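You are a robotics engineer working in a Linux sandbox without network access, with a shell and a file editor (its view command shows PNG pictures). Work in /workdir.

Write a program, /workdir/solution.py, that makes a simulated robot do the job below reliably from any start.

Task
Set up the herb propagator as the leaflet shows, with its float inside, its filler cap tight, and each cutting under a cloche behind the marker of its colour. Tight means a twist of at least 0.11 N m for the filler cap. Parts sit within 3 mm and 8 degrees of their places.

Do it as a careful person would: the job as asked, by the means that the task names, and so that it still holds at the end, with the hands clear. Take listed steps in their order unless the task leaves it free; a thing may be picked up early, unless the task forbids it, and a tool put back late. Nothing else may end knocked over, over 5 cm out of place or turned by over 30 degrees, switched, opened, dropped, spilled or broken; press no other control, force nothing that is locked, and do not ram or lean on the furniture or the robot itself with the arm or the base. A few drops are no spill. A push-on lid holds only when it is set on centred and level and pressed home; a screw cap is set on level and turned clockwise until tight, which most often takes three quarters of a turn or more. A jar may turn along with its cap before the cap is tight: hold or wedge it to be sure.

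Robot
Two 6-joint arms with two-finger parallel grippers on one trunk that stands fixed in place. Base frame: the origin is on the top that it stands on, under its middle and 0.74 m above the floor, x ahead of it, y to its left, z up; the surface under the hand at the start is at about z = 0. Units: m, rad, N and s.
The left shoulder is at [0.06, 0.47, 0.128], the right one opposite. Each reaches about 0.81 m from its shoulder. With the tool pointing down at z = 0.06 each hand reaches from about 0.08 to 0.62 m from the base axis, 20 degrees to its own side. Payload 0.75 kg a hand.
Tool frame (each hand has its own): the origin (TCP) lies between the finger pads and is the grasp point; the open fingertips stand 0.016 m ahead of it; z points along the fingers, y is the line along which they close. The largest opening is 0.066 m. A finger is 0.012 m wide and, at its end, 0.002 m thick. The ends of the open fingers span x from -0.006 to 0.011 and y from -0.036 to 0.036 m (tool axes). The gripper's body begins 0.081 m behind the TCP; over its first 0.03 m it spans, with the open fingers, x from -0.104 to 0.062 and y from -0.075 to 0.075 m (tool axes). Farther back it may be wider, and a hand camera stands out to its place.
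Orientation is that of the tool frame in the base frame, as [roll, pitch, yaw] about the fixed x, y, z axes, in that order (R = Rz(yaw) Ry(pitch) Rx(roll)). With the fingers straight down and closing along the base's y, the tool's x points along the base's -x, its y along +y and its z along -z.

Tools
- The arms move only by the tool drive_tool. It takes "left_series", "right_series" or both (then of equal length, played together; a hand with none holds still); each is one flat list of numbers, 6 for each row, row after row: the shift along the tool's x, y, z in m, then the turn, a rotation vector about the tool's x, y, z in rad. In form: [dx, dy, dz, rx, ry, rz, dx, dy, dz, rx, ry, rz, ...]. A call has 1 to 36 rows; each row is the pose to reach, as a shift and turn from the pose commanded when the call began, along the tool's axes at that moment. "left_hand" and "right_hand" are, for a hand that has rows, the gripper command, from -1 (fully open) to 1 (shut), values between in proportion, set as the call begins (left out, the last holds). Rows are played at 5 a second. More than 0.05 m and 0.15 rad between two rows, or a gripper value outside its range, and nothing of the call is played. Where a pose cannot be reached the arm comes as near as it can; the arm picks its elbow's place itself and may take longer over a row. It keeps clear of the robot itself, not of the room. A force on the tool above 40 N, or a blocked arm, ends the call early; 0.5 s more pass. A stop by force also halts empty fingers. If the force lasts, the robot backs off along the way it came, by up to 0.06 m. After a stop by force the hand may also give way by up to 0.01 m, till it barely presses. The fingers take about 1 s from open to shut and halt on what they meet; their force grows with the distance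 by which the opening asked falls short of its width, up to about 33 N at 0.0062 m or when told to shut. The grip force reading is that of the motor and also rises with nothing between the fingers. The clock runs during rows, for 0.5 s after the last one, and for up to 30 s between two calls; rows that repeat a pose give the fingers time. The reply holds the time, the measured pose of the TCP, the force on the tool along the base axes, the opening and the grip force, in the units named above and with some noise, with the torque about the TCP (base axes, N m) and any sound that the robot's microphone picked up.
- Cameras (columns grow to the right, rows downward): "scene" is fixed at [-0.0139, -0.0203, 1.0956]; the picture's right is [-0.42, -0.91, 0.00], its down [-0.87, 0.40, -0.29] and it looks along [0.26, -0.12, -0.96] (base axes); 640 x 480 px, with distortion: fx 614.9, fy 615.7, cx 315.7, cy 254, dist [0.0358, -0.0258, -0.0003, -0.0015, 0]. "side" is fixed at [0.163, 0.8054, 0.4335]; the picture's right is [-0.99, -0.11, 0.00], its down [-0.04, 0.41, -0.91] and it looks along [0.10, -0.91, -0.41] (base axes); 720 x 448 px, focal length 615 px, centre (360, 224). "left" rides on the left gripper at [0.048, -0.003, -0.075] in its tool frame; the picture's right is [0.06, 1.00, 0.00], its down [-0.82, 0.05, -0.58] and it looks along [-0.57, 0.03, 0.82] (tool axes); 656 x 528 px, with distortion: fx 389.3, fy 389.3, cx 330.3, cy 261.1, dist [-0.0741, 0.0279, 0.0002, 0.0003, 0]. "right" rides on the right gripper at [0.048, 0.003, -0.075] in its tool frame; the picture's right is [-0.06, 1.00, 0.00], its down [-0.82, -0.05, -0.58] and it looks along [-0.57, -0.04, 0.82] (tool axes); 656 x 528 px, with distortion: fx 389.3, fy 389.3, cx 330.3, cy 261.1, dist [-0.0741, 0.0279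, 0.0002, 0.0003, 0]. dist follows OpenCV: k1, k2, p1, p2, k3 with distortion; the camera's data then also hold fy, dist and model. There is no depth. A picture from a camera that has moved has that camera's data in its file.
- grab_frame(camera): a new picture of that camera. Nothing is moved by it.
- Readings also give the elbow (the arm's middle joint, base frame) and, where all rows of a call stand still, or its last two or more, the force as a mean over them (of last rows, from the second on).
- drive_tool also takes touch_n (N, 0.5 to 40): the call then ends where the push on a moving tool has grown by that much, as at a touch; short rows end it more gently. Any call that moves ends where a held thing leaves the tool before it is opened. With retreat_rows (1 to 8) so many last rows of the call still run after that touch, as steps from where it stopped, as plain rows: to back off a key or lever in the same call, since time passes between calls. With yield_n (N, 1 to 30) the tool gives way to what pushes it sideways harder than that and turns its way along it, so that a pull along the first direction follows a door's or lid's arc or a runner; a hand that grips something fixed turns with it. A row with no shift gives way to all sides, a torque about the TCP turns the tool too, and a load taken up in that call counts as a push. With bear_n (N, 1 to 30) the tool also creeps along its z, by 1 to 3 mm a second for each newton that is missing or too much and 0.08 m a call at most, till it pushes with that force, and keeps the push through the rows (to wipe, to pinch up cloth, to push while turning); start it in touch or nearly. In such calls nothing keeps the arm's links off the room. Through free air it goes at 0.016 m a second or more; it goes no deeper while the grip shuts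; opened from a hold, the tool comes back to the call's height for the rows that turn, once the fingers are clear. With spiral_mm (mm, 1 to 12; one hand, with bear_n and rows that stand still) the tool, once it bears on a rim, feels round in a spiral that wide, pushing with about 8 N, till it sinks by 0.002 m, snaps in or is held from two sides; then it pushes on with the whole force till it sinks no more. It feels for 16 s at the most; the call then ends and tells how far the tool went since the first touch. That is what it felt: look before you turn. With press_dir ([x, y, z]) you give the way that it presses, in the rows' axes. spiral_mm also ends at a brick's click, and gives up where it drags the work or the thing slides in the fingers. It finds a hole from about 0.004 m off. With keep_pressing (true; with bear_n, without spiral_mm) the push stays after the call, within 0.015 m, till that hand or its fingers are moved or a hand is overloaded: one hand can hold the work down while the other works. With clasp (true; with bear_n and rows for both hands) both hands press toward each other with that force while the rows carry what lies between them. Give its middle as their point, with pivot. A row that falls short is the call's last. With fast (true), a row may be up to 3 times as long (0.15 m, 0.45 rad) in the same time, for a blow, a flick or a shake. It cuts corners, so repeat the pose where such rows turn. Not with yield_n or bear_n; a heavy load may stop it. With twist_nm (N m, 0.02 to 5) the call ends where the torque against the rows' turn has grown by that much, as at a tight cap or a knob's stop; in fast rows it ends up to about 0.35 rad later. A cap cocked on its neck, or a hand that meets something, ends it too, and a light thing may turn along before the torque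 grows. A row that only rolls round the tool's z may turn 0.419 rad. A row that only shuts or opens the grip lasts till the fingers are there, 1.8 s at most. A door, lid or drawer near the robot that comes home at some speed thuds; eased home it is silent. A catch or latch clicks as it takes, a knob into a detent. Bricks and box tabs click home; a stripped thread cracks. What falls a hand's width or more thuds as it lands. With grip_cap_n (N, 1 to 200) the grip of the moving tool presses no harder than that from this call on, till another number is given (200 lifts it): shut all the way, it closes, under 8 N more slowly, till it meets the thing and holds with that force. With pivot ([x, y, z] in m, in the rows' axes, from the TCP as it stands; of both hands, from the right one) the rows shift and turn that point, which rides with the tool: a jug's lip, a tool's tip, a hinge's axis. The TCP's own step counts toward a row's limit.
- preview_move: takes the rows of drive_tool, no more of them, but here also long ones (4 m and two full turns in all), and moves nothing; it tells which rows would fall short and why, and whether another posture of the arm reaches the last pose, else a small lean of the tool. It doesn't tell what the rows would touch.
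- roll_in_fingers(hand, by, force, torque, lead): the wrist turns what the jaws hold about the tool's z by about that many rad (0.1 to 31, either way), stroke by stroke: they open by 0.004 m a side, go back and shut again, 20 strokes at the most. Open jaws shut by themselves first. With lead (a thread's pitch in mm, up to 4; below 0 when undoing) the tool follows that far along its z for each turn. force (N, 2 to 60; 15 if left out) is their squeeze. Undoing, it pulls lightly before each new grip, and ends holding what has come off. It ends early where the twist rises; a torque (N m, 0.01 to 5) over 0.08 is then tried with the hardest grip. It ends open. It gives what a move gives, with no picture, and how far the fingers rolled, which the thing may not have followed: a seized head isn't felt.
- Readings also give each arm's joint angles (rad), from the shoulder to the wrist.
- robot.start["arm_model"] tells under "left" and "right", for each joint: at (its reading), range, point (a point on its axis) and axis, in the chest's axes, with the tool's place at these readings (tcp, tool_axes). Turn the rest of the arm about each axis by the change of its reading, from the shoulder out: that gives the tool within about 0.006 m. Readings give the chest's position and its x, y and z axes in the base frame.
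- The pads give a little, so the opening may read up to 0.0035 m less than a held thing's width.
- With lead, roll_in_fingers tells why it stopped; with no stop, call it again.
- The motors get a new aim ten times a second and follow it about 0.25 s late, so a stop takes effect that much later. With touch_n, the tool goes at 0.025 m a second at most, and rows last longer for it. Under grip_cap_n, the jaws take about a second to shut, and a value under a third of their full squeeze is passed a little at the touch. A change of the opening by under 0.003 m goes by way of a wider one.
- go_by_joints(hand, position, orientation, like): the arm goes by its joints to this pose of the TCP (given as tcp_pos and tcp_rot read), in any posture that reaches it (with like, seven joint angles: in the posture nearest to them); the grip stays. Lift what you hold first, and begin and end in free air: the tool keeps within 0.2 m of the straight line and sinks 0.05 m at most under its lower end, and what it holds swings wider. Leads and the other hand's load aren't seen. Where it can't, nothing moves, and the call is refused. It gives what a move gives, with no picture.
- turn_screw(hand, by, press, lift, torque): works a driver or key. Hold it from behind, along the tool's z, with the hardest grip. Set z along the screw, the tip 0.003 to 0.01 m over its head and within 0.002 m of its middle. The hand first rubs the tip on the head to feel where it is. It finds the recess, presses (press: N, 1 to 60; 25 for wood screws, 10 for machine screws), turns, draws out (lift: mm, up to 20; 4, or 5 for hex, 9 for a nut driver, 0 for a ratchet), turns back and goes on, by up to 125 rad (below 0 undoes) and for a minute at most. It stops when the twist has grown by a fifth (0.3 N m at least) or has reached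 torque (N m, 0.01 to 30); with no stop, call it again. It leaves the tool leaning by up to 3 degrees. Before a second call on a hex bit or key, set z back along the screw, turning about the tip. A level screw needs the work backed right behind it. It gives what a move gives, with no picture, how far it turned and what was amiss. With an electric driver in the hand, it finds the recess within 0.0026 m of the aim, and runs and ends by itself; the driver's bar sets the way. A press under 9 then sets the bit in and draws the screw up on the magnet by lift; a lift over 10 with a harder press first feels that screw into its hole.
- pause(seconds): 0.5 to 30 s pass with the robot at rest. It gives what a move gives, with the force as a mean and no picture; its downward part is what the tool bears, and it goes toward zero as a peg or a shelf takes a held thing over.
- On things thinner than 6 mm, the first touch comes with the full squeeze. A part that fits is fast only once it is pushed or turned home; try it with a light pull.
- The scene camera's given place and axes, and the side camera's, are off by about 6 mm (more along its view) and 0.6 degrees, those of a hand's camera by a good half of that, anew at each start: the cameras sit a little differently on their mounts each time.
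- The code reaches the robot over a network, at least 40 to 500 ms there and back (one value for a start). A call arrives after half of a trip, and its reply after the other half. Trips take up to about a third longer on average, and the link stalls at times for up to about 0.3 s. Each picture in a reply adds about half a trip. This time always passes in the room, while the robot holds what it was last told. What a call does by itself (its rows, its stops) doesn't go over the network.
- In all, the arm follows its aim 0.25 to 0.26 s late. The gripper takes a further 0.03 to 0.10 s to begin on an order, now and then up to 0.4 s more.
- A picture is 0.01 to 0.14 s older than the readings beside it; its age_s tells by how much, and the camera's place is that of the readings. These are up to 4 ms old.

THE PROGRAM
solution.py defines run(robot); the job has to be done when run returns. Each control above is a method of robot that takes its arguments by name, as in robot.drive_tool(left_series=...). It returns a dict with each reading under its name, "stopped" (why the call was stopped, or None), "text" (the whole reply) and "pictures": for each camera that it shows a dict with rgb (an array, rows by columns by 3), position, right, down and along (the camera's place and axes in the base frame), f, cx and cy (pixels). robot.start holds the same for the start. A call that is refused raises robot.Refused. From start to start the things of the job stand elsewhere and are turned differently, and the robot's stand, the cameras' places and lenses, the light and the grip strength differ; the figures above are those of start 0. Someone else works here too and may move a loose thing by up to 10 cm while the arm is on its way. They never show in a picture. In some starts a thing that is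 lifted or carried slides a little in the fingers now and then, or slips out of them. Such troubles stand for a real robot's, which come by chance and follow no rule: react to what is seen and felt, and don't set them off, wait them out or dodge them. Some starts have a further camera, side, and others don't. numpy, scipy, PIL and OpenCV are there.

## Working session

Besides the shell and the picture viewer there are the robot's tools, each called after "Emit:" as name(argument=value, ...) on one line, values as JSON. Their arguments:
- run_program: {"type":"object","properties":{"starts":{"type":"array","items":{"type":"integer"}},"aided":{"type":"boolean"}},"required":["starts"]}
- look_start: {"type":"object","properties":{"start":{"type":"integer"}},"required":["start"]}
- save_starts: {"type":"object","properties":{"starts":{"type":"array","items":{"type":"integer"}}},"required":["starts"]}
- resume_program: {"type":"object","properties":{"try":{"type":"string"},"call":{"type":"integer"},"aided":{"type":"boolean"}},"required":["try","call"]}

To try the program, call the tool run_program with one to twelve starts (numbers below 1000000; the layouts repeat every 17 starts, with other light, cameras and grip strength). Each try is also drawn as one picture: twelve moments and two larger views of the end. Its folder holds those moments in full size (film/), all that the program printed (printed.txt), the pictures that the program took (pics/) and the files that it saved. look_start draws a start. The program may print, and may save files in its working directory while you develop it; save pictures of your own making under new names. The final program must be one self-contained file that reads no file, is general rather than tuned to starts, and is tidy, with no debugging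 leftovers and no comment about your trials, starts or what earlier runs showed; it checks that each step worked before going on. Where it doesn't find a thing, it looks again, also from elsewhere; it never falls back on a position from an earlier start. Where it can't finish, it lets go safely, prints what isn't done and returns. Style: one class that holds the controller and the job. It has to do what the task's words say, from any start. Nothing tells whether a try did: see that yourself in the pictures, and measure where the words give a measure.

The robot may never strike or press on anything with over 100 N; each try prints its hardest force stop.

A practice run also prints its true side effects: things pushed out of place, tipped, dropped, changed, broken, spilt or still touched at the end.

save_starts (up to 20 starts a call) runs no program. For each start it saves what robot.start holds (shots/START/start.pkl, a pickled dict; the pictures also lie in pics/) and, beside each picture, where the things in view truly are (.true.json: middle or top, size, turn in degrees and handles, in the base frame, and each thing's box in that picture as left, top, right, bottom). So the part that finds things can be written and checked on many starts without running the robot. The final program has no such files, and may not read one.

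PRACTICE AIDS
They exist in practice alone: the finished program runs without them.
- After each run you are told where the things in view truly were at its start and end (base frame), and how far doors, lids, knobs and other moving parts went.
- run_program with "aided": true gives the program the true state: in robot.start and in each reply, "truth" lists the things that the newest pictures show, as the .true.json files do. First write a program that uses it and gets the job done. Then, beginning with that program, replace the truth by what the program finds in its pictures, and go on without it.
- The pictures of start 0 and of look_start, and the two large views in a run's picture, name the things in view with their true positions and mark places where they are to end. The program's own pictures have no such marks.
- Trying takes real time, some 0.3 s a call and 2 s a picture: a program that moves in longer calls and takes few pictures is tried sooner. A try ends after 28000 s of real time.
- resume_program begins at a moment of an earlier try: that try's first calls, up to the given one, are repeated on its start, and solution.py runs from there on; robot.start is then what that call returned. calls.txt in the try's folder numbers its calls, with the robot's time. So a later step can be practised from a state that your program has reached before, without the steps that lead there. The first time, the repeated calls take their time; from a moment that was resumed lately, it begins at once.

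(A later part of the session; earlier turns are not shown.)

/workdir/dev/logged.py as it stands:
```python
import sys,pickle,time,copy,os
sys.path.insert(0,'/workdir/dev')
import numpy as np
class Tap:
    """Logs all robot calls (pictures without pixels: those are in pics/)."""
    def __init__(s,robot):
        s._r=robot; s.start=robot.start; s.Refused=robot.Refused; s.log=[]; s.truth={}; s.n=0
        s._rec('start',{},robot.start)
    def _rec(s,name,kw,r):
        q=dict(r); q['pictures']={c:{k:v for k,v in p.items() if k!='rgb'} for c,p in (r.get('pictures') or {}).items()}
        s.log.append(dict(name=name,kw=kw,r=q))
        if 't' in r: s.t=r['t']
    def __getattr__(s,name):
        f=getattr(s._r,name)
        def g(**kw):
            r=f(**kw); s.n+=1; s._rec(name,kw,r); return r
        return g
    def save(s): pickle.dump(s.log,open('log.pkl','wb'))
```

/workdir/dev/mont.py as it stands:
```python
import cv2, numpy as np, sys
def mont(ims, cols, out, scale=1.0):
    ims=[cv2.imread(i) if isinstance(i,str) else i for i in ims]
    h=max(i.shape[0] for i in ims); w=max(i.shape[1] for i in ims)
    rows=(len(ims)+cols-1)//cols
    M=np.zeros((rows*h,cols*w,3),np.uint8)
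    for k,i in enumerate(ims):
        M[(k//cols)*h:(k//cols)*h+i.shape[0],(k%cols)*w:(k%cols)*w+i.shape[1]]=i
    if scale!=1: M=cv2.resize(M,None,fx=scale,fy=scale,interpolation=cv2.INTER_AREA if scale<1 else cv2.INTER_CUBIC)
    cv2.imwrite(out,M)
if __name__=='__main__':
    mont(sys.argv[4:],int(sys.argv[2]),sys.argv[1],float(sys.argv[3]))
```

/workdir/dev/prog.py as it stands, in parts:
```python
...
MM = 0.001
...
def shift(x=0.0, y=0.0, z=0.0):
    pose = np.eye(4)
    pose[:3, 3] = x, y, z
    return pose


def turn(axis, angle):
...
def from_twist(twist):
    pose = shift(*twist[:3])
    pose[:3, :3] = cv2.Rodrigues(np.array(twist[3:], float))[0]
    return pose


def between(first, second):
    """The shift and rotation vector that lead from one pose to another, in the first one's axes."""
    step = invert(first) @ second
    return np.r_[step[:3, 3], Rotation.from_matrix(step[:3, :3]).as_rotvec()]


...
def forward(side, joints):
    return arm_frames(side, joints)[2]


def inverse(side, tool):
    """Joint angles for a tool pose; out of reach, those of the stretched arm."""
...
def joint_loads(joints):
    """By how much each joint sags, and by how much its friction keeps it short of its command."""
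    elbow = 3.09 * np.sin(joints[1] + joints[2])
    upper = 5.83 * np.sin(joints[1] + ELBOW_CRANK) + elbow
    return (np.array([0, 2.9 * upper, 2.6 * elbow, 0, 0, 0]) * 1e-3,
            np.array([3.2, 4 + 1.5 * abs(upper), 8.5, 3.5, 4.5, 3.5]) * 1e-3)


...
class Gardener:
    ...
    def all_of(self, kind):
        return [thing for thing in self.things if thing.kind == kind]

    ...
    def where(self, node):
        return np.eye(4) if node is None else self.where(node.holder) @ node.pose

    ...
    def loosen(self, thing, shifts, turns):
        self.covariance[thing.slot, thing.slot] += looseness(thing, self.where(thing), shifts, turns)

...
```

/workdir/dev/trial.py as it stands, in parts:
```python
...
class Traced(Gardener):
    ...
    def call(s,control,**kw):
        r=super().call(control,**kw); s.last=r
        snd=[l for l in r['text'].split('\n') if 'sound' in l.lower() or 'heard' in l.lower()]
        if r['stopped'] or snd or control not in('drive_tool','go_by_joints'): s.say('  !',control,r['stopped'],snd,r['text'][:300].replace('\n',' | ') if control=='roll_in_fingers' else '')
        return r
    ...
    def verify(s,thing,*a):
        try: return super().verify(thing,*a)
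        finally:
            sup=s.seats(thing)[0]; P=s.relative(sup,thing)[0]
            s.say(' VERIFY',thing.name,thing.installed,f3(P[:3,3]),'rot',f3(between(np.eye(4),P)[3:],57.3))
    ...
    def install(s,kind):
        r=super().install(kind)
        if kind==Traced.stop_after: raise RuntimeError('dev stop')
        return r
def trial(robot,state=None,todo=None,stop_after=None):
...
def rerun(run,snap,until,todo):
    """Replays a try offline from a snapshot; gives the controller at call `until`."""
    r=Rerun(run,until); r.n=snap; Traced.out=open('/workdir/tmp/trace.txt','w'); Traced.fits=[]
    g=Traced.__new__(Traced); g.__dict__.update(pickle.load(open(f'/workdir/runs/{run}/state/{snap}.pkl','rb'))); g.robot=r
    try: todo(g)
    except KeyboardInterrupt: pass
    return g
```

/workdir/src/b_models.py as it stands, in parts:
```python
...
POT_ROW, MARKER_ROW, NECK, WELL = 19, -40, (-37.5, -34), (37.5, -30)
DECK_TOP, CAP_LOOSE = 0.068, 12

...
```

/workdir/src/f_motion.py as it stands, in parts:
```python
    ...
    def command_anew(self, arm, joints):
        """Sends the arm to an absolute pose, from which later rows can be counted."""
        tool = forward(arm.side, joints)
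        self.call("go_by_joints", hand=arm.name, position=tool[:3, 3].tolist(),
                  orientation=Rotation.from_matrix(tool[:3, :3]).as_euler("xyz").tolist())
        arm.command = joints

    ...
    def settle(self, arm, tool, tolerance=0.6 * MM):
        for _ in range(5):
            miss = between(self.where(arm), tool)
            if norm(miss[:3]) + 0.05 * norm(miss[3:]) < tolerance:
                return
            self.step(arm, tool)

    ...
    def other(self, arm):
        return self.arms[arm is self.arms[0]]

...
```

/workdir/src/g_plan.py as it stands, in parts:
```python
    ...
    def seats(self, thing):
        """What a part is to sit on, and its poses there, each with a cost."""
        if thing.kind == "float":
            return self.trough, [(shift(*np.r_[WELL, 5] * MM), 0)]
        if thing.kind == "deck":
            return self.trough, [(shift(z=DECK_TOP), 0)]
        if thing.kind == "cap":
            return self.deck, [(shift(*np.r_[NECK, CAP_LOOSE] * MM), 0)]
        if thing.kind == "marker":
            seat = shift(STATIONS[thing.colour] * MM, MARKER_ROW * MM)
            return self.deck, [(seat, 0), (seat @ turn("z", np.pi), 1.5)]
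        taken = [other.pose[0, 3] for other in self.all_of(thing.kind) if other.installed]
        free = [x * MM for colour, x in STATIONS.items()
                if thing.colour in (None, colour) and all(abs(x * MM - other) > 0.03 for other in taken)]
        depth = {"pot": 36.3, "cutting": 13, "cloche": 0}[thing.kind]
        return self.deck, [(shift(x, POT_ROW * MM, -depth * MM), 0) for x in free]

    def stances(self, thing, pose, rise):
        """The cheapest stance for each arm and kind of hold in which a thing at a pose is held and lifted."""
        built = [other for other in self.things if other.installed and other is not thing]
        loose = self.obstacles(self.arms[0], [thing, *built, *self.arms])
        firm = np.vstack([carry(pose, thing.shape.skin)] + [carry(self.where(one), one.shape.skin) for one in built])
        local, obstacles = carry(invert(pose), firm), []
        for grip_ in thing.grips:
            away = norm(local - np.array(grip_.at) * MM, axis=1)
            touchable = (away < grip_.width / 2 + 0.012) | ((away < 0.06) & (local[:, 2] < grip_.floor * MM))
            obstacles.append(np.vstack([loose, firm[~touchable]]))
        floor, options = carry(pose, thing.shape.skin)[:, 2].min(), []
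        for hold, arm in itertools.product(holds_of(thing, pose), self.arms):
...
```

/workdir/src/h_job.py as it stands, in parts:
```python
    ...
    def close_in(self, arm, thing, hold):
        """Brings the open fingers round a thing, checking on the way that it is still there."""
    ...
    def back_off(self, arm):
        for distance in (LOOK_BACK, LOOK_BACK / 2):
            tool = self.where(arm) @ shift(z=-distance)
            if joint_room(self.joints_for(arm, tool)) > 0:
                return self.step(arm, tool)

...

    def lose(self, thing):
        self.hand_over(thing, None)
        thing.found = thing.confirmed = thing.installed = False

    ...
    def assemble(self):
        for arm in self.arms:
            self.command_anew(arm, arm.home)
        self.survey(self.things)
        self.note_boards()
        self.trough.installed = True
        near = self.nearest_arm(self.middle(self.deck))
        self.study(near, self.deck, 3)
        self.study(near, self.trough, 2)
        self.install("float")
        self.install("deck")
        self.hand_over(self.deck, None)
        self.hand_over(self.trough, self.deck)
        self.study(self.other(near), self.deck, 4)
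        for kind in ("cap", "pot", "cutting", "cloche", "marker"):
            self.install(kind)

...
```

```bash
cd /workdir
cat > dev/servo.py <<'EOF'
from tools import *
def servo_data(run):
    """(side, command before, joints before, command, joints, rows, width) for each drive call."""
    L=pickle.load(open(f'/workdir/runs/{run}/log.pkl','rb')); cmd={}; q={}; out=[]
    def pose(p,r):
        T=shift(*p); T[:3,:3]=Rotation.from_euler('xyz',r).as_matrix(); return T
    for n,e in enumerate(L):
        r=e['r']
        if 'left_tcp_pos' not in r: continue
        for h,side in(('left',1),('right',-1)):
            now=inverse(side,pose(r[h+'_tcp_pos'],r[h+'_tcp_rot']))
            if e['name']=='go_by_joints' and e['kw']['hand']==h: cmd[h]=pose(e['kw']['position'],e['kw']['orientation'])
            elif e['name']=='drive_tool' and h+'_series' in e['kw'] and h in cmd:
                new=cmd[h]@from_twist(e['kw'][h+'_series'][-6:])
                if not r['stopped']: out.append(Record(n=n,side=side,c0=inverse(side,cmd[h]),q0=q[h],c=inverse(side,new),q=now,rows=len(e['kw'][h+'_series'])//6,w=r[h+'_width'],g=r[h+'_grasp_force'],F=np.array(r[h+'_force'])))
                cmd[h]=forward(side,now) if r['stopped'] else new
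            q[h]=now
    return out
if __name__=='__main__':
    for d in servo_data('011_start1'):
        if 50<=d.n<=67 or 141<=d.n<=149: print(d.n,d.rows,' | '.join('%5.1f %5.1f %5.1f'%(1e3*(d.c[j]-d.c0[j]),1e3*(d.q[j]-d.q0[j]),1e3*(d.q[j]-d.c[j])) for j in (0,1,2,3,4)))
EOF
cd dev; python servo.py
```

```text
50 21 305.6 305.5  -2.6 | 1298.6 1300.9  10.6 | -1637.4 -1648.5   5.4 |  -5.9  -5.3   1.6 | 337.7 341.1   2.3
52 2   1.3   0.3  -3.6 |  15.0   9.4   4.9 |  33.7  32.8   4.6 |  -1.8  -1.4   2.0 | -29.2 -30.2   1.3
53 1   0.0   0.1  -3.5 |   2.7   4.1   6.3 | -13.6  -1.1  17.1 |   5.6   5.7   2.1 |   7.2   0.7  -5.2
54 1   0.0   0.3  -3.2 | -29.8   0.8  36.9 |  -2.2  -8.7  10.6 |  -5.6  -7.0   0.7 |   1.6   7.1   0.3
55 1   0.0   0.8  -2.4 |  -2.1  -2.7  36.3 |  15.8  15.8  10.6 |   5.6  -0.0  -4.9 |  -8.8 -13.2  -4.1
56 1  -5.7  -0.4   2.9 |  27.0  -1.3   8.1 | -13.6  -6.4  17.8 |   2.1   3.1  -3.9 |   7.7   7.0  -4.7
58 1   0.0  -3.2  -0.3 |   7.2  -1.2  -0.3 |  -8.6  -0.5  25.9 |  -8.3   0.1   4.6 |   5.1   0.7  -9.1
59 1   5.5   0.9  -5.0 |   4.7  11.3   6.3 |  -3.3 -13.8  15.4 |  -1.8  -2.7   3.7 |   2.6   8.2  -3.6
60 1   2.4   3.4  -4.0 | -35.0  -1.0  40.3 |  22.6   8.9   1.8 |   7.4   1.8  -1.9 | -12.7  -5.6   3.6
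61 1  -7.5  -0.7   2.8 |  -5.5  -9.1  36.6 | -13.6   3.8  19.2 |  -5.6  -1.8   1.9 |   0.0  -6.0  -2.4
62 1   0.0  -2.3   0.5 |  30.3   3.2   9.4 |  -4.3 -14.1   9.4 |   5.6   5.0   1.3 |   7.2  11.5   1.9
63 1   4.7   0.8  -3.3 |   4.4  -2.2   2.8 |  15.2  20.4  14.6 |  -5.6  -4.2   2.7 |  -8.5 -16.6  -6.2
64 1   0.8   2.4  -1.7 |   6.5  10.3   6.6 |  16.6   6.7   4.8 |   0.0  -3.9  -1.2 | -16.5  -9.5   0.8
65 1  -5.8  -0.3   3.8 | -31.3  -3.6  34.3 |  24.1  30.9  11.6 |   5.6   3.0  -3.8 | -24.7 -26.9  -1.5
66 1  -1.1  -2.5   2.4 |  26.4   0.1   8.0 |  21.8  18.5   8.3 |   1.0   4.3  -0.5 | -23.3 -21.1   0.7
67 1   6.4   1.8  -2.2 |   3.5   2.0   6.4 |  15.7   9.2   1.7 |  -6.6  -4.2   1.9 | -17.4  -9.6   8.5
141 2   1.2   0.3  -4.8 |   7.6   4.5   1.9 |  51.4  44.9   6.1 |   7.9   0.3  -4.7 | -46.7 -45.5   3.0
142 1   1.0   1.5  -4.4 |   3.8   6.0   4.1 | -13.6  -3.1  16.6 |   1.9   3.5  -3.1 |   7.2   1.8  -2.4
143 1   0.0   0.1  -4.2 | -32.3   0.8  37.2 |  -1.7 -16.6   1.7 |  -7.5  -4.3   0.1 |  -7.2   2.1   7.0
144 1  -7.4  -2.0   1.2 |  -2.9  -2.7  37.4 |  15.3   9.8  -3.8 |   5.6   2.2  -3.3 |  -3.4  -5.3   5.0
145 1   5.1  -0.0  -3.9 |   0.0  -2.3  35.1 |   5.1  11.9   3.0 |   0.5   0.9  -2.9 |  10.6   0.3  -5.2
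147 1   1.8   0.1  -5.6 |  28.2  -1.2   5.7 | -19.8 -10.1  12.7 |  -6.0   0.9   4.0 |   0.0  10.3   5.1
148 1   1.5   4.0  -3.0 |   3.9   5.5   7.3 |  13.6   3.5   2.6 |  -1.2  -2.9   2.2 |  -7.8  -7.8   5.1
149 1  -8.1  -2.1   3.0 | -28.5  -1.5  34.3 | -13.6  -0.7  15.5 |   6.8  -0.2  -4.8 |   0.0  -0.8   4.3
```

```bash
cd /workdir; python - <<'EOF'
import re
p='src/h_job.py'; s=open(p).read()
s=s.replace('''    def lose(self, thing):
''','''    def tighten(self, cap):
        """Screws the cap down till the twist rises, centring the hand anew after each few strokes."""
        stances = [stance for key, stance in self.stances(cap, self.where(cap), 0).items() if key[2] == 0]
        if not stances:
            raise RuntimeError("no hand can turn the cap")
        stance = min(stances, key=cost_of)
        arm = stance.arm
        self.close_in(arm, cap, stance.hold)
        for torque in CAP_TORQUES:
            reply = self.call("roll_in_fingers", hand=arm.name, by=4.6, force=15, torque=torque, lead=CAP_LEAD)
            self.command_anew(arm, arm.joints - joint_loads(arm.joints)[0])
            sunk = reply["fingers rolled"] / (2 * np.pi) * CAP_LEAD * MM
            cap.pose[2, 3] = max(cap.pose[2, 3] - sunk, CAP_TIGHT * MM)
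            if reply["stopped"]:
                break
            tool = self.where(cap) @ stance.hold.pose
            self.settle(arm, tool @ turn("z", between(tool, self.where(arm))[5]), MM)
        self.back_off(arm)
        self.loosen(cap, [0.5 * MM, 0.5 * MM, 2 * MM], 0.03)
        self.verify(cap, arm)
        if "twist" not in str(reply["stopped"]) or cap.pose[2, 3] > (CAP_LOOSE + CAP_TIGHT) / 2 * MM:
            raise RuntimeError("the cap isn't tight yet")
        cap.tight = True

    def lose(self, thing):
''')
s=s.replace('''        for kind in ("cap", "pot", "cutting", "cloche", "marker"):
''','''        self.install("cap")
        self.tighten(self.all_of("cap")[0])
        for kind in ("pot", "cutting", "cloche", "marker"):
''')
open(p,'w').write(s)
p='src/b_models.py'; s=open(p).read()
s=s.replace("DECK_TOP, CAP_LOOSE = 0.068, 12","DECK_TOP = 0.068\nCAP_LOOSE, CAP_TIGHT, CAP_LEAD = 13.5, 8.5, 2.5\nCAP_TORQUES = [0.2] * 4 + [0.15] * 2")
open(p,'w').write(s)
p='src/g_plan.py'; s=open(p).read()
s=s.replace("[(shift(*np.r_[NECK, CAP_LOOSE] * MM), 0)]","[(shift(*np.r_[NECK, height] * MM), 0) for height in (CAP_LOOSE, CAP_TIGHT)]")
s=s.replace("if other.installed]\n        free","if other.installed and other is not thing]\n        free")
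open(p,'w').write(s)
p='src/f_motion.py'; s=open(p).read()
s=s.replace('''.as_euler("xyz").tolist())
        arm.command = joints''','''.as_euler("xyz").tolist(),
                  like=np.insert(joints, 2, 0).tolist())
        arm.command = joints''')
open(p,'w').write(s)
EOF
./build.sh; cat > solution.py <<'EOF'
import sys; sys.path.insert(0,'/workdir/dev')
from trial import *
def run(robot):
    trial(robot)
EOF
cd dev; python -c "
from tools import *
L=pickle.load(open('/workdir/runs/011_start1/log.pkl','rb'))
for n in (0,119,124):
  r=L[n]['r']
  for h,s in (('left',1),('right',-1)):
    T=shift(*r[h+'_tcp_pos']); T[:3,:3]=Rotation.from_euler('xyz',r[h+'_tcp_rot']).as_matrix()
    print(inverse(s,T), r[h+'_joint angles'])
"
```

```text
[ 0.94   0.458  0.933 -0.     1.767  0.934] [0.939, 0.459, 0.0, 0.932, 0.0, 1.766, 0.934]
[ 0.859 -0.025  1.394 -0.     1.786  0.853] [0.859, -0.026, 0.0, 1.395, 0.0, 1.785, 0.853]
[-0.324 -0.346  1.846 -0.003  1.639 -0.323] [-0.323, -0.347, 0.0, 1.847, -0.003, 1.641, -0.323]
[ 1.016  0.514  0.8    0.261  1.841 -1.687] [1.018, 0.515, 0.0, 0.799, 0.26, 1.841, -1.688]
[-0.325 -0.349  1.844 -0.003  1.64  -0.323] [-0.325, -0.349, 0.0, 1.845, -0.003, 1.641, -0.323]
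[0.789 0.642 0.81  0.755 1.936 1.352] [0.789, 0.642, 0.0, 0.81, 0.756, 1.936, 1.353]
```

Emit:
run_program(starts=[1,4,9], aided=true)

```text
start 1: the program ran to its end; ended at 1069 s after 756 calls; force stops 0; side effects: none; picture: runs/016_start1/film.png
truly, at the start (base frame, m): stoneware trough middle [0.205, -0.01, 0.031], turned 10.0 degrees; level float middle [0.162, 0.342, 0.048], turned -86.0 degrees; pot deck middle [0.342, 0.268, 0.034], turned -86.0 degrees; net pot middle [0.511, -0.354, 0.024], turned -77.0 degrees; basil cutting middle [0.263, -0.347, 0.047], turned -96.0 degrees; basil marker middle [0.182, -0.258, 0.034], turned -96.0 degrees; cloche middle [0.197, 0.271, 0.051], turned -86.0 degrees; net pot middle [0.224, -0.467, 0.024], turned -137.0 degrees; sage cutting middle [0.28, -0.188, 0.047], turned -96.0 degrees; sage marker middle [0.174, -0.333, 0.034], turned -96.0 degrees; cloche middle [0.163, 0.176, 0.051], turned -86.0 degrees; net pot middle [0.418, -0.479, 0.024], turned -137.0 degrees; oregano cutting middle [0.271, -0.267, 0.047], turned -96.0 degrees; oregano marker middle [0.19, -0.184, 0.034], turned -96.0 degrees; cloche middle [0.25, 0.187, 0.051], turned -86.0 degrees; filler cap middle [0.222, 0.346, 0.016], turned -86.0 degrees
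truly, at the end (base frame, m): stoneware trough middle [0.205, -0.011, 0.031], turned 10.0 degrees; level float middle [0.248, -0.033, 0.046], turned -94.0 degrees; pot deck middle [0.204, -0.011, 0.072], turned 10.0 degrees; net pot middle [0.275, 0.021, 0.056], turned -121.0 degrees; basil cutting middle [0.128, -0.006, 0.091], turned -54.0 degrees; basil marker middle [0.137, -0.064, 0.094], turned 10.0 degrees; cloche middle [0.127, -0.005, 0.111], turned -114.0 degrees; net pot middle [0.202, 0.007, 0.056], turned -81.0 degrees; sage cutting middle [0.202, 0.007, 0.091], turned -110.0 degrees; sage marker middle [0.212, -0.052, 0.094], turned 11.0 degrees; cloche middle [0.202, 0.008, 0.111], turned -84.0 degrees; net pot middle [0.128, -0.006, 0.056], turned -46.0 degrees; oregano cutting middle [0.275, 0.021, 0.091], turned 37.0 degrees; oregano marker middle [0.285, -0.038, 0.094], turned 11.0 degrees; cloche middle [0.274, 0.02, 0.111], turned -99.0 degrees; filler cap middle [0.173, -0.051, 0.085], turned -45.0 degrees
Trying again: the cap isn't where it was.
Trying again: the fingers met something on their way to the cap.
time 1069 calls 756 cpu 73

start 4: the program ran to its end; ended at 1401 s after 865 calls; force stops 0; side effects: none; picture: runs/016_start4/film.png
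truly, at the start (base frame, m): stoneware trough middle [0.257, -0.007, 0.031], turned 176.0 degrees; level float middle [0.176, 0.367, 0.048], turned -90.0 degrees; pot deck middle [0.352, 0.283, 0.034], turned -90.0 degrees; net pot middle [0.412, -0.28, 0.032], turned 119.0 degrees; basil cutting middle [0.285, -0.37, 0.047], turned -90.0 degrees; basil marker middle [0.195, -0.29, 0.034], turned -90.0 degrees; cloche middle [0.206, 0.294, 0.051], turned -90.0 degrees; net pot middle [0.058, -0.303, 0.024], turned 90.0 degrees; sage cutting middle [0.285, -0.21, 0.047], turned -90.0 degrees; sage marker middle [0.195, -0.365, 0.034], turned -90.0 degrees; cloche middle [0.167, 0.202, 0.051], turned -90.0 degrees; net pot middle [0.32, -0.136, 0.024], turned 100.0 degrees; oregano cutting middle [0.3, -0.299, 0.047], turned 14.0 degrees; oregano marker middle [0.195, -0.215, 0.034], turned -90.0 degrees; cloche middle [0.255, 0.207, 0.051], turned -90.0 degrees; filler cap middle [0.236, 0.367, 0.016], turned -90.0 degrees
truly, at the end (base frame, m): stoneware trough middle [0.257, -0.008, 0.031], turned 177.0 degrees; level float middle [0.221, 0.023, 0.046], turned -125.0 degrees; pot deck middle [0.258, -0.008, 0.072], turned 177.0 degrees; net pot middle [0.257, -0.027, 0.056], turned 129.0 degrees; basil cutting middle [0.33, -0.031, 0.091], turned -37.0 degrees; basil marker middle [0.335, 0.029, 0.094], turned 177.0 degrees; cloche middle [0.183, -0.022, 0.111], turned -112.0 degrees; net pot middle [0.331, -0.032, 0.056], turned 85.0 degrees; sage cutting middle [0.257, -0.027, 0.091], turned -116.0 degrees; sage marker middle [0.26, 0.031, 0.094], turned 177.0 degrees; cloche middle [0.331, -0.031, 0.111], turned -95.0 degrees; net pot middle [0.183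, -0.023, 0.056], turned 73.0 degrees; oregano cutting middle [0.183, -0.023, 0.091], turned 36.0 degrees; oregano marker middle [0.185, 0.038, 0.094], turned 177.0 degrees; cloche middle [0.257, -0.026, 0.111], turned -110.0 degrees; filler cap middle [0.297, 0.024, 0.085], turned -42.0 degrees
Trying again: the yellow marker doesn't sit right.
Trying again: the yellow marker doesn't sit right.
time 1401 calls 865 cpu 81

start 9: the program ran to its end; ended at 1046 s after 839 calls; force stops 0; side effects: none; picture: runs/016_start9/film.png
truly, at the start (base frame, m): stoneware trough middle [0.237, -0.038, 0.031], turned -14.0 degrees; level float middle [0.226, 0.325, 0.048], turned -90.0 degrees; pot deck middle [0.401, 0.24, 0.034], turned -90.0 degrees; net pot middle [0.589, -0.307, 0.024], turned 0.0 degrees; basil cutting middle [0.308, -0.378, 0.047], turned -122.0 degrees; basil marker middle [0.229, -0.282, 0.034], turned -97.0 degrees; cloche middle [0.256, 0.252, 0.051], turned -90.0 degrees; net pot middle [0.186, -0.252, 0.032], turned -95.0 degrees; sage cutting middle [0.328, -0.214, 0.047], turned -97.0 degrees; sage marker middle [0.22, -0.357, 0.034], turned -97.0 degrees; cloche middle [0.216, 0.16, 0.051], turned -90.0 degrees; net pot middle [0.508, -0.352, 0.024], turned -146.0 degrees; oregano cutting middle [0.318, -0.293, 0.047], turned -97.0 degrees; oregano marker middle [0.238, -0.208, 0.034], turned -97.0 degrees; cloche middle [0.304, 0.165, 0.051], turned -90.0 degrees; filler cap middle [0.297, 0.326, 0.016], turned -144.0 degrees
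truly, at the end (base frame, m): stoneware trough middle [0.237, -0.038, 0.031], turned -14.0 degrees; level float middle [0.266, -0.076, 0.046], turned -114.0 degrees; pot deck middle [0.236, -0.039, 0.072], turned -14.0 degrees; net pot middle [0.314, -0.037, 0.056], turned 21.0 degrees; basil cutting middle [0.167, -0.002, 0.091], turned -63.0 degrees; basil marker middle [0.152, -0.061, 0.094], turned -14.0 degrees; cloche middle [0.238, -0.02, 0.111], turned -110.0 degrees; net pot middle [0.239, -0.02, 0.056], turned -63.0 degrees; sage cutting middle [0.239, -0.019, 0.091], turned -102.0 degrees; sage marker middle [0.225, -0.078, 0.094], turned -14.0 degrees; cloche middle [0.167, -0.003, 0.111], turned -100.0 degrees; net pot middle [0.168, -0.002, 0.056], turned -92.0 degrees; oregano cutting middle [0.313, -0.036, 0.091], turned -40.0 degrees; oregano marker middle [0.299, -0.094, 0.094], turned -14.0 degrees; cloche middle [0.313, -0.036, 0.111], turned -90.0 degrees; filler cap middle [0.191, -0.063, 0.085], turned -81.0 degrees
Trying again: the cap isn't where it was.
Trying again: the cloche doesn't sit right.
Trying again: the red marker doesn't sit right.
time 1046 calls 839 cpu 82
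```

```bash
cd /workdir; for s in 1 4 9; do echo "--- $s"; grep -E "PLAN|VERIFY|RECOVER|  !" runs/016_start$s/trace.txt | cut -c1-110 | grep -v "^.*PLAN.*seat" ; done
```

```text
--- 1
  74  127.4  VERIFY float True [38.6 -30.5 4.3] rot [-0.1 0.0 -19.2]
 111  176.1  VERIFY deck True [-0.1 -0.6 67.9] rot [-0.3 0.0 0.0]
 130  221.9  RECOVER the cap isn't where it was
 149  247.0  RECOVER the fingers met something on their way to the cap
 189  294.0  VERIFY cap True [-37.4 -35.0 12.5] rot [0.3 0.9 35.1]
 209  339.9   ! roll_in_fingers None [] t: 339.9 | left_tcp_pos: [0.2987, 0.5491, 0.2495] | left_tcp_rot: [-3.
 212  381.6   ! roll_in_fingers None [] t: 381.6 | left_tcp_pos: [0.2984, 0.5492, 0.25] | left_tcp_rot: [-3.13
 217  413.9   ! roll_in_fingers the twist at the wrist rose to the torque asked for [] t: 413.9 | left_tcp_pos
 222  418.8  VERIFY cap True [-37.2 -34.2 8.6] rot [0.3 0.4 35.1]
 264  470.9  VERIFY pot True [-76.4 18.8 -36.5] rot [-0.6 -0.3 79.8]
 306  524.5  VERIFY pot True [-0.6 19.7 -36.4] rot [-0.4 -0.4 46.1]
 353  581.8  VERIFY pot True [75.3 20.2 -36.5] rot [0.6 -0.5 -53.5]
 394  635.9  VERIFY red cutting True [-74.1 19.0 -14.0] rot [0.2 0.0 31.7]
 436  689.3  VERIFY blue cutting True [0.7 19.0 -14.1] rot [0.3 0.2 -22.3]
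 479  739.5  VERIFY yellow cutting True [75.3 19.8 -13.5] rot [0.0 -0.2 121.9]
 530  799.3  VERIFY cloche True [-75.6 19.4 -1.3] rot [-0.1 0.8 -36.7]
 576  850.9  VERIFY cloche True [-0.2 19.7 -1.4] rot [0.3 1.1 -8.2]
 627  903.6  VERIFY cloche True [74.6 18.6 -1.2] rot [-0.1 -0.0 -22.4]
 665  950.4  VERIFY red marker True [-75.5 -40.6 -0.9] rot [-0.6 -0.5 -0.1]
 707  997.1  VERIFY yellow marker True [74.8 -39.9 -1.4] rot [-0.7 -0.4 0.7]
 755 1062.7  VERIFY blue marker True [0.3 -39.5 -1.3] rot [2.0 0.0 0.4]
--- 4
  72  150.1  VERIFY float True [38.5 -29.2 4.6] rot [-0.1 -0.2 147.5]
 113  210.8  VERIFY deck True [0.0 0.4 68.0] rot [0.3 -0.2 -0.1]
 165  304.6  VERIFY cap True [-38.1 -33.3 13.1] rot [-1.1 1.8 -129.0]
 184  347.1   ! roll_in_fingers None [] t: 347.1 | left_tcp_pos: [0.2975, 0.0283, 0.1039] | left_tcp_rot: [3.1
 187  391.0   ! roll_in_fingers None [] t: 391.0 | left_tcp_pos: [0.2966, 0.0252, 0.1031] | left_tcp_rot: [-3.
 194  424.9   ! roll_in_fingers the twist at the wrist rose to the torque asked for [] t: 424.9 | left_tcp_pos
 199  432.9  VERIFY cap True [-37.8 -33.5 9.1] rot [-1.0 2.7 -129.0]
 246  502.2  VERIFY pot True [-76.0 18.8 -36.8] rot [-0.2 -0.2 174.0]
 293  567.5  VERIFY pot True [-1.2 18.1 -36.8] rot [-0.3 -0.1 -167.2]
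 338  629.9  VERIFY pot True [74.9 18.3 -36.9] rot [0.3 0.1 156.5]
 383  708.5  VERIFY yellow cutting True [73.5 19.4 -14.8] rot [-0.2 0.1 -154.0]
 425  767.8  VERIFY red cutting True [-76.1 19.2 -14.5] rot [-0.3 0.5 -127.6]
 465  822.0  VERIFY blue cutting True [-1.3 19.4 -14.3] rot [0.2 0.4 158.3]
 511  888.2  VERIFY cloche True [-74.1 19.6 -1.2] rot [-0.3 -0.4 178.5]
 558  950.7  VERIFY cloche True [0.0 19.2 -1.0] rot [-0.3 -0.7 162.6]
 608 1017.4  VERIFY cloche True [73.7 19.1 -1.0] rot [-0.5 -0.4 160.3]
 653 1091.2  VERIFY yellow marker False [74.4 -40.6 -2.7] rot [-0.8 0.5 0.3]
 653 1091.2  RECOVER the yellow marker doesn't sit right
 732 1196.4  VERIFY yellow marker False [75.0 -37.0 -0.6] rot [-1.7 -1.0 1.3]
 732 1196.4  RECOVER the yellow marker doesn't sit right
 777 1258.8  VERIFY yellow marker True [75.4 -38.6 -0.3] rot [1.2 -0.9 0.0]
 823 1330.9  VERIFY blue marker True [-0.5 -40.3 -2.3] rot [-1.9 -0.1 0.1]
 864 1394.1  VERIFY red marker True [-75.4 -40.3 -0.6] rot [0.1 -0.2 0.4]
--- 9
  71  119.3  VERIFY float True [37.6 -29.5 4.6] rot [0.4 -0.1 -9.9]
 118  173.1  VERIFY deck True [-0.9 -0.9 68.1] rot [-0.1 -0.0 -0.0]
 130  208.2  RECOVER the cap isn't where it was
 180  267.7  VERIFY cap True [-37.5 -34.3 13.1] rot [-0.1 0.8 76.4]
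 199  318.1   ! roll_in_fingers None [] t: 318.1 | left_tcp_pos: [0.2965, 0.5491, 0.2488] | left_tcp_rot: [3.1
 202  339.1   ! roll_in_fingers None [] t: 339.1 | left_tcp_pos: [0.2962, 0.5493, 0.249] | left_tcp_rot: [3.13
 205  367.8   ! roll_in_fingers the twist at the wrist rose to the torque asked for [] t: 367.8 | left_tcp_pos
 210  372.0  VERIFY cap True [-37.3 -33.8 8.7] rot [0.1 0.3 76.4]
 258  422.0  VERIFY pot True [-75.8 19.2 -36.3] rot [0.1 -0.4 69.3]
 303  469.2  VERIFY pot True [-0.0 19.0 -36.3] rot [-0.2 0.0 46.9]
 345  512.2  VERIFY pot True [75.0 17.9 -36.3] rot [-0.3 0.0 34.9]
 393  563.7  VERIFY red cutting True [-76.2 18.6 -14.3] rot [0.2 0.2 73.3]
 437  617.2  VERIFY yellow cutting True [74.8 17.6 -14.7] rot [0.2 0.2 71.6]
 474  654.7  VERIFY blue cutting True [-0.3 18.7 -14.3] rot [0.1 -0.0 9.4]
 523  703.0  VERIFY cloche True [-75.2 18.1 -0.8] rot [-0.3 0.6 4.1]
 571  757.8  VERIFY cloche True [-2.2 19.1 -1.0] rot [-0.0 0.4 -9.0]
 618  809.7  VERIFY cloche False [73.0 17.8 -0.6] rot [1.1 -0.2 20.4]
 618  809.7  RECOVER the cloche doesn't sit right
 668  859.6  VERIFY cloche True [74.0 20.7 -0.7] rot [0.7 -0.1 14.3]
 708  902.2  VERIFY yellow marker True [74.6 -40.4 -0.2] rot [-4.5 0.0 0.0]
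 751  948.0  VERIFY blue marker True [-0.1 -40.4 -1.6] rot [-0.9 0.0 0.3]
 794  998.8  VERIFY red marker False [-75.3 -39.5 0.4] rot [-6.3 0.1 0.1]
 794  998.8  RECOVER the red marker doesn't sit right
 838 1041.5  VERIFY red marker True [-75.3 -38.1 -0.4] rot [0.8 -0.1 -0.4]
```

View /workdir/runs/016_start4/film.png

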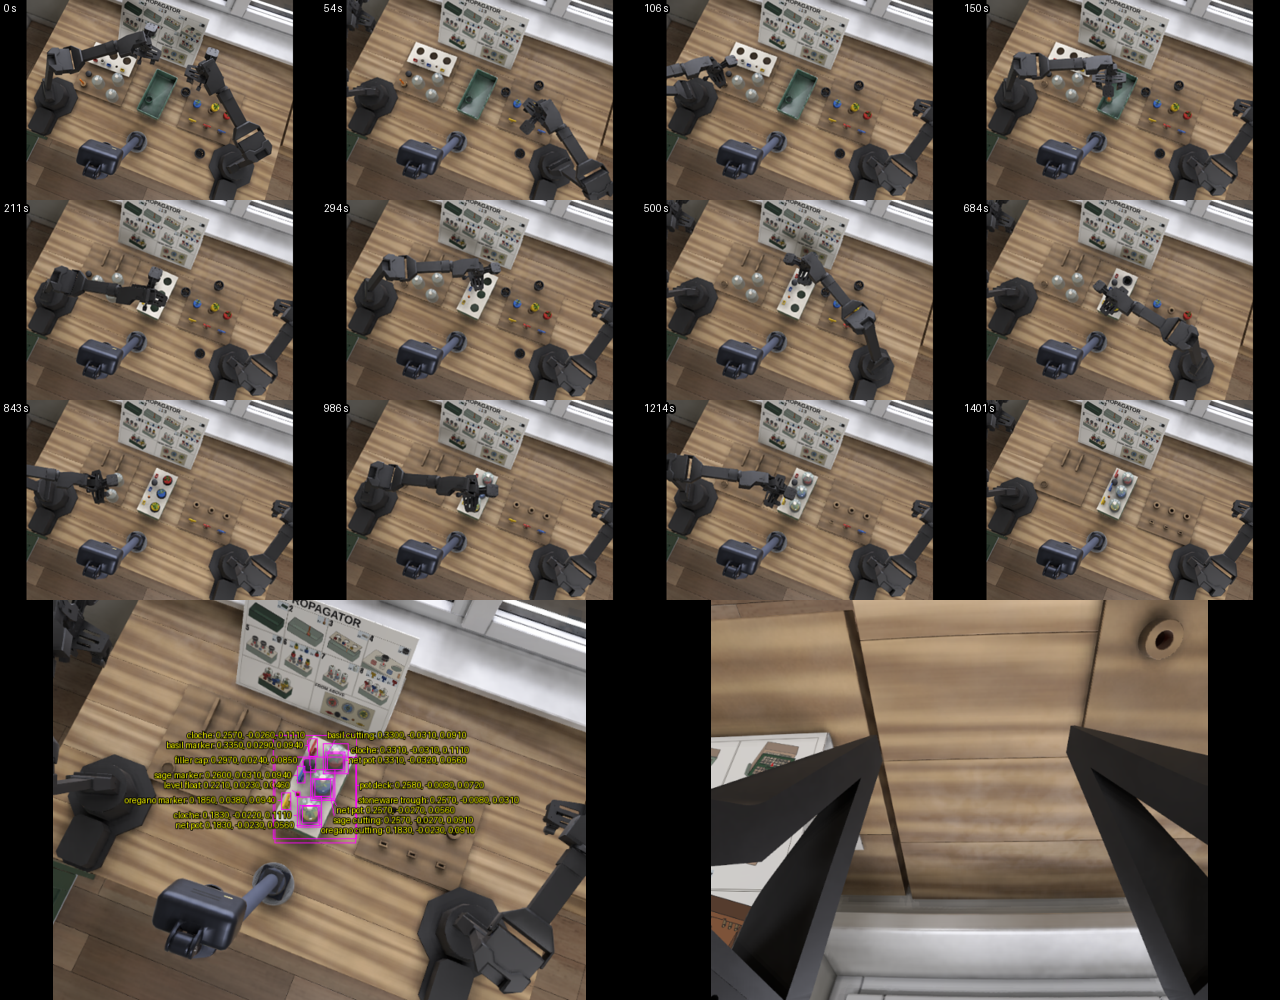

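```bash
cd /workdir; ls runs/016_start1 runs/016_start1/film | tr '\n' ' '; echo; awk '$1>=127 && $1<=158' runs/016_start1/trace.txt | cut -c1-150; echo; awk '$1>=128 && $1<=137' runs/016_start9/trace.txt | cut -c1-150
```

```text
runs/016_start1: calls.txt film film.png log.pkl pics printed.txt prog_used.py solution.py state trace.txt  runs/016_start1/film: 00_0s.png 01_50s.png 02_81s.png 03_117s.png 04_168s.png 05_242s.png 06_307s.png 07_486s.png 08_666s.png 09_864s.png 10_959s.png 11_1069s.png 
 127  220.0     step l z49.8 miss [-0.0 -0.8 -0.6] 0.3 F [-0.1 -1.0 -1.6] w40.0 g0
 128  221.0     step l z50.3 miss [-0.7 -0.2 -0.1] 0.5 F [1.8 -1.2 -1.4] w40.0 g0
 129  221.9     step l z50.1 miss [-1.2 -0.2 -0.3] 0.4 F [-1.5 1.8 -0.9] w40.0 g0
 130  221.9   look#32 left  cap:0.00/s0/e1.00X cap:0.00/s0/e1.00X chg[-0.0 0.0 -0.0] tilt0.6
 130  221.9  RECOVER the cap isn't where it was
 131  223.5    fingers 50.0 -> 49.8 g0
 132  225.2     step l z109.5 miss [-0.0 -0.5 -0.3] 0.4 F [-0.1 0.1 -2.0] w49.8 g0
 132  225.2 == SNAP survey cap cpu 24
 133  229.2    travel l [297 547 250] w49.8
 134  229.2   look#33 scene  deck:1.00/s0/e0.90
 135  233.1    travel l [267 316 144] w66.3
 136  233.1   look#34 left  deck:0.95/s0/e0.20 cap:0.89/s0/e1.00 chg[-0.2 -1.0 1.6] tilt0.3 ERR[-4.2 -1.3 -1.8]0
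 136  233.1  surveyed; missing [] doubt ['leaflet']
 136  233.1  PLAN cap left (0, -10, 0) 0.1 seat [263 304 14]
 137  236.4    travel l [269 313 85] w39.6
 138  236.4   look#35 left  cap:1.00/s0/e1.00 chg[-0.0 -0.1 -0.2] tilt0.6 ERR[-4.2 -1.3 -2.0]1
 139  238.2     step l z50.6 miss [-1.5 -0.3 0.5] 0.3 F [0.4 -0.2 1.5] w39.6 g0
 140  239.1     step l z48.2 miss [-1.2 0.7 -1.9] 0.3 F [-1.4 0.8 -0.6] w39.6 g0
 141  240.0     step l z50.8 miss [1.1 -0.2 0.7] 0.2 F [1.3 -0.3 -1.9] w39.6 g0
 142  240.9     step l z50.2 miss [-0.4 0.1 0.1] 0.3 F [2.9 -0.7 0.2] w39.6 g0
 143  240.9   look#36 left  cap:1.00/s0/e1.00 chg[-0.1 -0.1 0.1] tilt0.6 ERR[-4.3 -1.5 -1.9]1
 144  242.3     step l z46.3 miss [-0.6 -0.1 0.4] 0.3 F [-0.4 0.0 1.0] w39.6 g0
 145  243.2     step l z41.6 miss [0.2 0.5 -0.2] 0.3 F [-0.2 -0.5 0.9] w39.6 g0
 146  244.1     step l z36.5 miss [-0.1 -1.7 -0.8] 0.2 F [0.2 0.1 1.2] w39.6 g0
 147  245.1     step l z31.1 miss [-0.6 -0.1 -0.7] 0.2 F [-2.7 0.3 5.1] w39.9 g0
 148  246.1     step l z30.3 miss [0.8 -0.1 3.7] 0.5 F [-5.7 7.5 26.4] w38.6 g0
 149  247.0     step l z30.1 miss [0.8 -0.1 3.5] 0.6 F [-6.5 7.1 31.6] w38.6 g0
 149  247.0    advance left 3.5
 149  247.0  RECOVER the fingers met something on their way to the cap
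 150  249.0    fingers 48.6 -> 48.9 g0
 151  250.7     step l z89.1 miss [1.4 1.0 -0.6] 0.6 F [-0.5 -0.3 -1.8] w48.9 g0
 151  250.7 == SNAP survey cap cpu 26
 152  253.2    travel l [272 297 146] w65.4
 153  253.2   look#37 left  cap:1.00/s1/e1.00 chg[0.2 0.0 0.0] tilt0.5 ERR[-4.1 -1.4 -1.9]1
 153  253.2  surveyed; missing [] doubt ['leaflet']
 153  253.2  PLAN cap left (0, -10, 0) 0.1 seat [263 304 14]
 154  256.9    travel l [269 313 85] w39.6
 155  256.9   look#38 left  cap:1.00/s0/e1.00 chg[0.0 -0.1 -0.0] tilt0.6 ERR[-4.0 -1.5 -1.9]1
 156  258.6     step l z49.7 miss [-0.4 -1.3 -0.6] 0.2 F [1.1 0.0 1.0] w39.6 g0
 157  259.5     step l z49.1 miss [-1.5 -0.4 -1.2] 0.3 F [1.5 -0.2 -1.5] w39.6 g0
 158  260.4     step l z50.5 miss [-0.2 0.5 0.3] 0.2 F [0.0 0.3 -2.3] w39.6 g0

 128  204.8    travel r [304 -546 250] w66.1
 129  208.2    travel l [294 341 87] w40.5
 130  208.2   look#29 left  cap:0.00/s0/e1.00X cap:0.00/s0/e1.00X cap:0.89/s0/e1.00 chg[21.2 -31.3 -1.9] tilt0.1 ERR[-5.2 6.5 -2.6]-2
 130  208.2  RECOVER the cap isn't where it was
 131  210.1    fingers 50.5 -> 50.5 g0
 132  211.7     step l z143.9 miss [-0.6 0.5 -1.5] 0.4 F [0.7 0.2 -1.6] w50.5 g0
 132  211.7 == SNAP survey cap cpu 25
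 133  213.1    travel l [322 313 148] w66.1
 134  213.1   look#30 left  deck:0.93/s0/e0.13 cap:0.70/s0/e1.00 chg[16.8 -24.3 -1.6] tilt0.1 ERR[-1.4 1.3 -4.2]0
 135  217.4    travel l [317 277 148] w66.1
 136  217.4   look#31 left  cap:0.44/s0/e1.00X cap:0.48/s0/e1.00 chg[7.0 1.4 4.8] tilt90.4 ERR[-6.2 2.7 2.7]90
 137  221.3    travel l [326 260 154] w66.1
```

```bash
cd /workdir; cat > dev/pic.py <<'EOF'
"""pic.py out.png cols scale run:look# ...  -- montage of the pictures of numbered looks."""
import sys,glob; from mont import mont
def look_file(run,k):
    fs=[f for f in sorted(glob.glob(f'/workdir/runs/{run}/pics/*.png'),key=lambda f:int(f.split('/')[-1].split('_')[0])) if not f.split('/')[-1].startswith('000_')]
    return fs[k-1]
if __name__=='__main__':
    mont([look_file(a.split(':')[0],int(k)) for a in sys.argv[3:] for k in a.split(':')[1].split(',')],int(sys.argv[1]),'/workdir/tmp/m.png',float(sys.argv[2]))
EOF
cd dev; python pic.py 3 0.6 016_start1:31,32,36 016_start9:29,30,31
```

```text
(no output)
```

View /workdir/tmp/m.png

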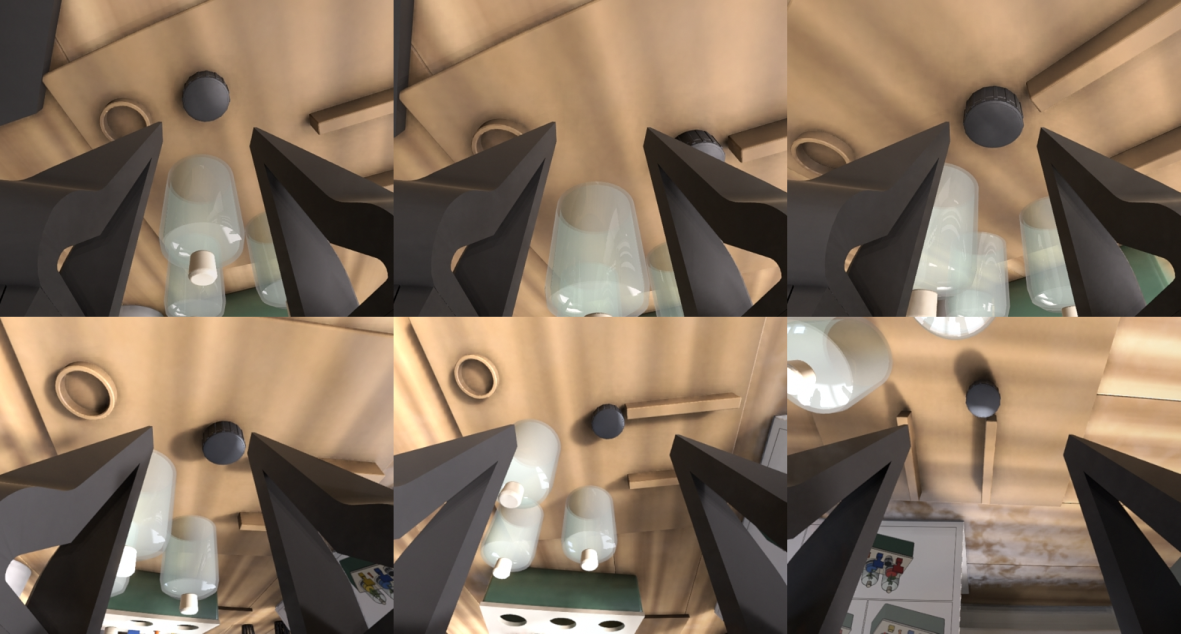

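```bash
cd /workdir/dev; cat > t_servo.py <<'EOF'
from servo import *
runs=sys.argv[1:]
for run in runs:
  D=[d for d in servo_data(run)]
  for side in (1,-1):
    S=[d for d in D if d.side==side and d.rows<=2 and abs(d.F[2])<3 and d.g<28]
    txt=[]
    for j in range(6):
        dq=np.array([d.q[j]-d.q0[j] for d in S]); sag=np.array([joint_loads(d.q)[0][j] for d in S]); fr=np.array([joint_loads(d.q)[1][j] for d in S])
        aim=np.array([d.c[j]-d.q0[j] for d in S])+sag; e=np.array([d.q[j]-d.c[j] for d in S])-sag
        up=aim>fr+0.006; dn=aim<-fr-0.006; mid=abs(aim)<0.3*fr
        res=np.where(up,e+fr,np.where(dn,e-fr,np.nan)); n=np.array([d.n for d in S]); ok=(np.diff(n)==1)&~np.isnan(res[1:]+res[:-1])&(up[1:]==up[:-1])
        r=res-np.where(up,np.nanmean(res[up]),np.nanmean(res[dn]))
        txt.append('%4.1f±%.1f %4.1f±%.1f r%.1f'%(1e3*np.nanmean(res[up]),1e3*np.nanstd(res[up]),1e3*np.nanmean(res[dn]),1e3*np.nanstd(res[dn]),np.corrcoef(r[1:][ok],r[:-1][ok])[0,1] if ok.sum()>5 else np.nan))
    print(run[-2:],side,' | '.join(txt))
EOF
python t_servo.py 016_start1 016_start4 016_start9 2>/dev/null
cat > t_servo2.py <<'EOF'
from servo import *
# look for quantisation of the aim
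for run in sys.argv[1:]:
  D=servo_data(run)
  for side in (1,-1):
   out=[]
   for j in (1,2,4):
    S=[d for d in D if d.side==side and d.rows<=2 and abs(d.F[2])<3 and d.g<28]
    sag=np.array([joint_loads(d.q)[0][j] for d in S]); fr=np.array([joint_loads(d.q)[1][j] for d in S])
    aim=np.array([d.c[j]-d.q0[j] for d in S])+sag; e=np.array([d.q[j]-d.c[j] for d in S])-sag; c=np.array([d.c[j] for d in S])
    m=abs(aim)>fr+.004; res=(e+np.sign(aim)*fr)[m]; res-=res.mean(); c=c[m]
    P=1/np.linspace(1/0.03,1/0.002,20000); A=np.abs(np.exp(2j*np.pi*c[None]/P[:,None])@res)/len(c)*2
    out.append('j%d n%d best %.3f amp %.1f (median %.1f)'%(j,len(c),P[A.argmax()]*1e3,A.max()*1e3,np.median(A)*1e3))
   print(out)
EOF
python t_servo2.py 016_start1 016_start4
```

```text
t1 1 -4.1±3.5  3.2±3.8 r-0.2 | -0.5±4.8  4.1±3.6 r0.1 | -0.5±4.8 -4.1±3.6 r0.2 | -0.4±3.2 -2.5±2.5 rnan |  0.8±3.5  0.8±4.4 r0.1 | -2.2±3.5  2.5±3.6 r-0.4
t1 -1 -5.3±3.7 -2.0±0.4 r0.2 |  1.2±3.1  3.6±2.8 r0.3 | -0.8±4.8 -0.5±4.1 r0.4 | -0.3±3.0  0.4±3.1 rnan |  0.8±3.0  0.2±4.0 r0.2 | -4.9±4.4 -0.1±4.7 r0.4
t4 1 -1.5±4.1  3.7±2.9 rnan |  0.5±2.5  4.2±2.2 r0.3 |  0.1±5.3  2.4±3.8 r0.4 | -0.9±3.5 -0.9±3.7 r0.1 |  0.5±4.6  0.1±4.2 r0.3 |  0.4±5.7  2.9±4.5 r0.1
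t4 -1  1.5±2.8  1.6±3.0 rnan |  0.2±2.7  3.2±3.0 r0.3 |  2.1±5.1  4.7±5.6 r0.4 | -0.8±2.4 -3.0±2.3 rnan | -3.6±4.5 -3.6±4.3 r0.3 | -0.4±4.6  1.9±4.4 r-0.1
t9 1  1.2±0.0  2.7±0.7 rnan |  0.1±3.0  5.8±3.3 r0.4 | -1.0±4.9  1.1±7.2 r0.3 | -0.1±1.9 -1.6±0.7 rnan | -3.2±4.0  0.5±3.9 r0.2 |  1.2±3.6  1.8±3.9 r0.3
t9 -1  0.6±1.9  4.9±3.9 r0.1 | -0.0±2.0  3.1±1.8 r0.4 | -0.9±3.5  1.3±2.9 r0.3 | -0.8±3.3 -1.1±2.9 rnan | -0.9±2.8  1.2±3.7 r0.3 |  2.0±6.5  3.7±4.5 r0.3
['j1 n78 best 2.028 amp 2.6 (median 0.8)', 'j2 n113 best 7.625 amp 3.0 (median 0.7)', 'j4 n127 best 3.153 amp 2.2 (median 0.6)']
['j1 n114 best 3.286 amp 1.6 (median 0.5)', 'j2 n160 best 2.211 amp 2.2 (median 0.6)', 'j4 n181 best 2.937 amp 1.7 (median 0.5)']
['j1 n90 best 4.880 amp 1.7 (median 0.5)', 'j2 n146 best 2.875 amp 2.3 (median 0.7)', 'j4 n165 best 8.963 amp 1.7 (median 0.6)']
['j1 n111 best 2.734 amp 1.8 (median 0.5)', 'j2 n142 best 2.097 amp 2.5 (median 0.8)', 'j4 n181 best 16.518 amp 1.8 (median 0.5)']
```

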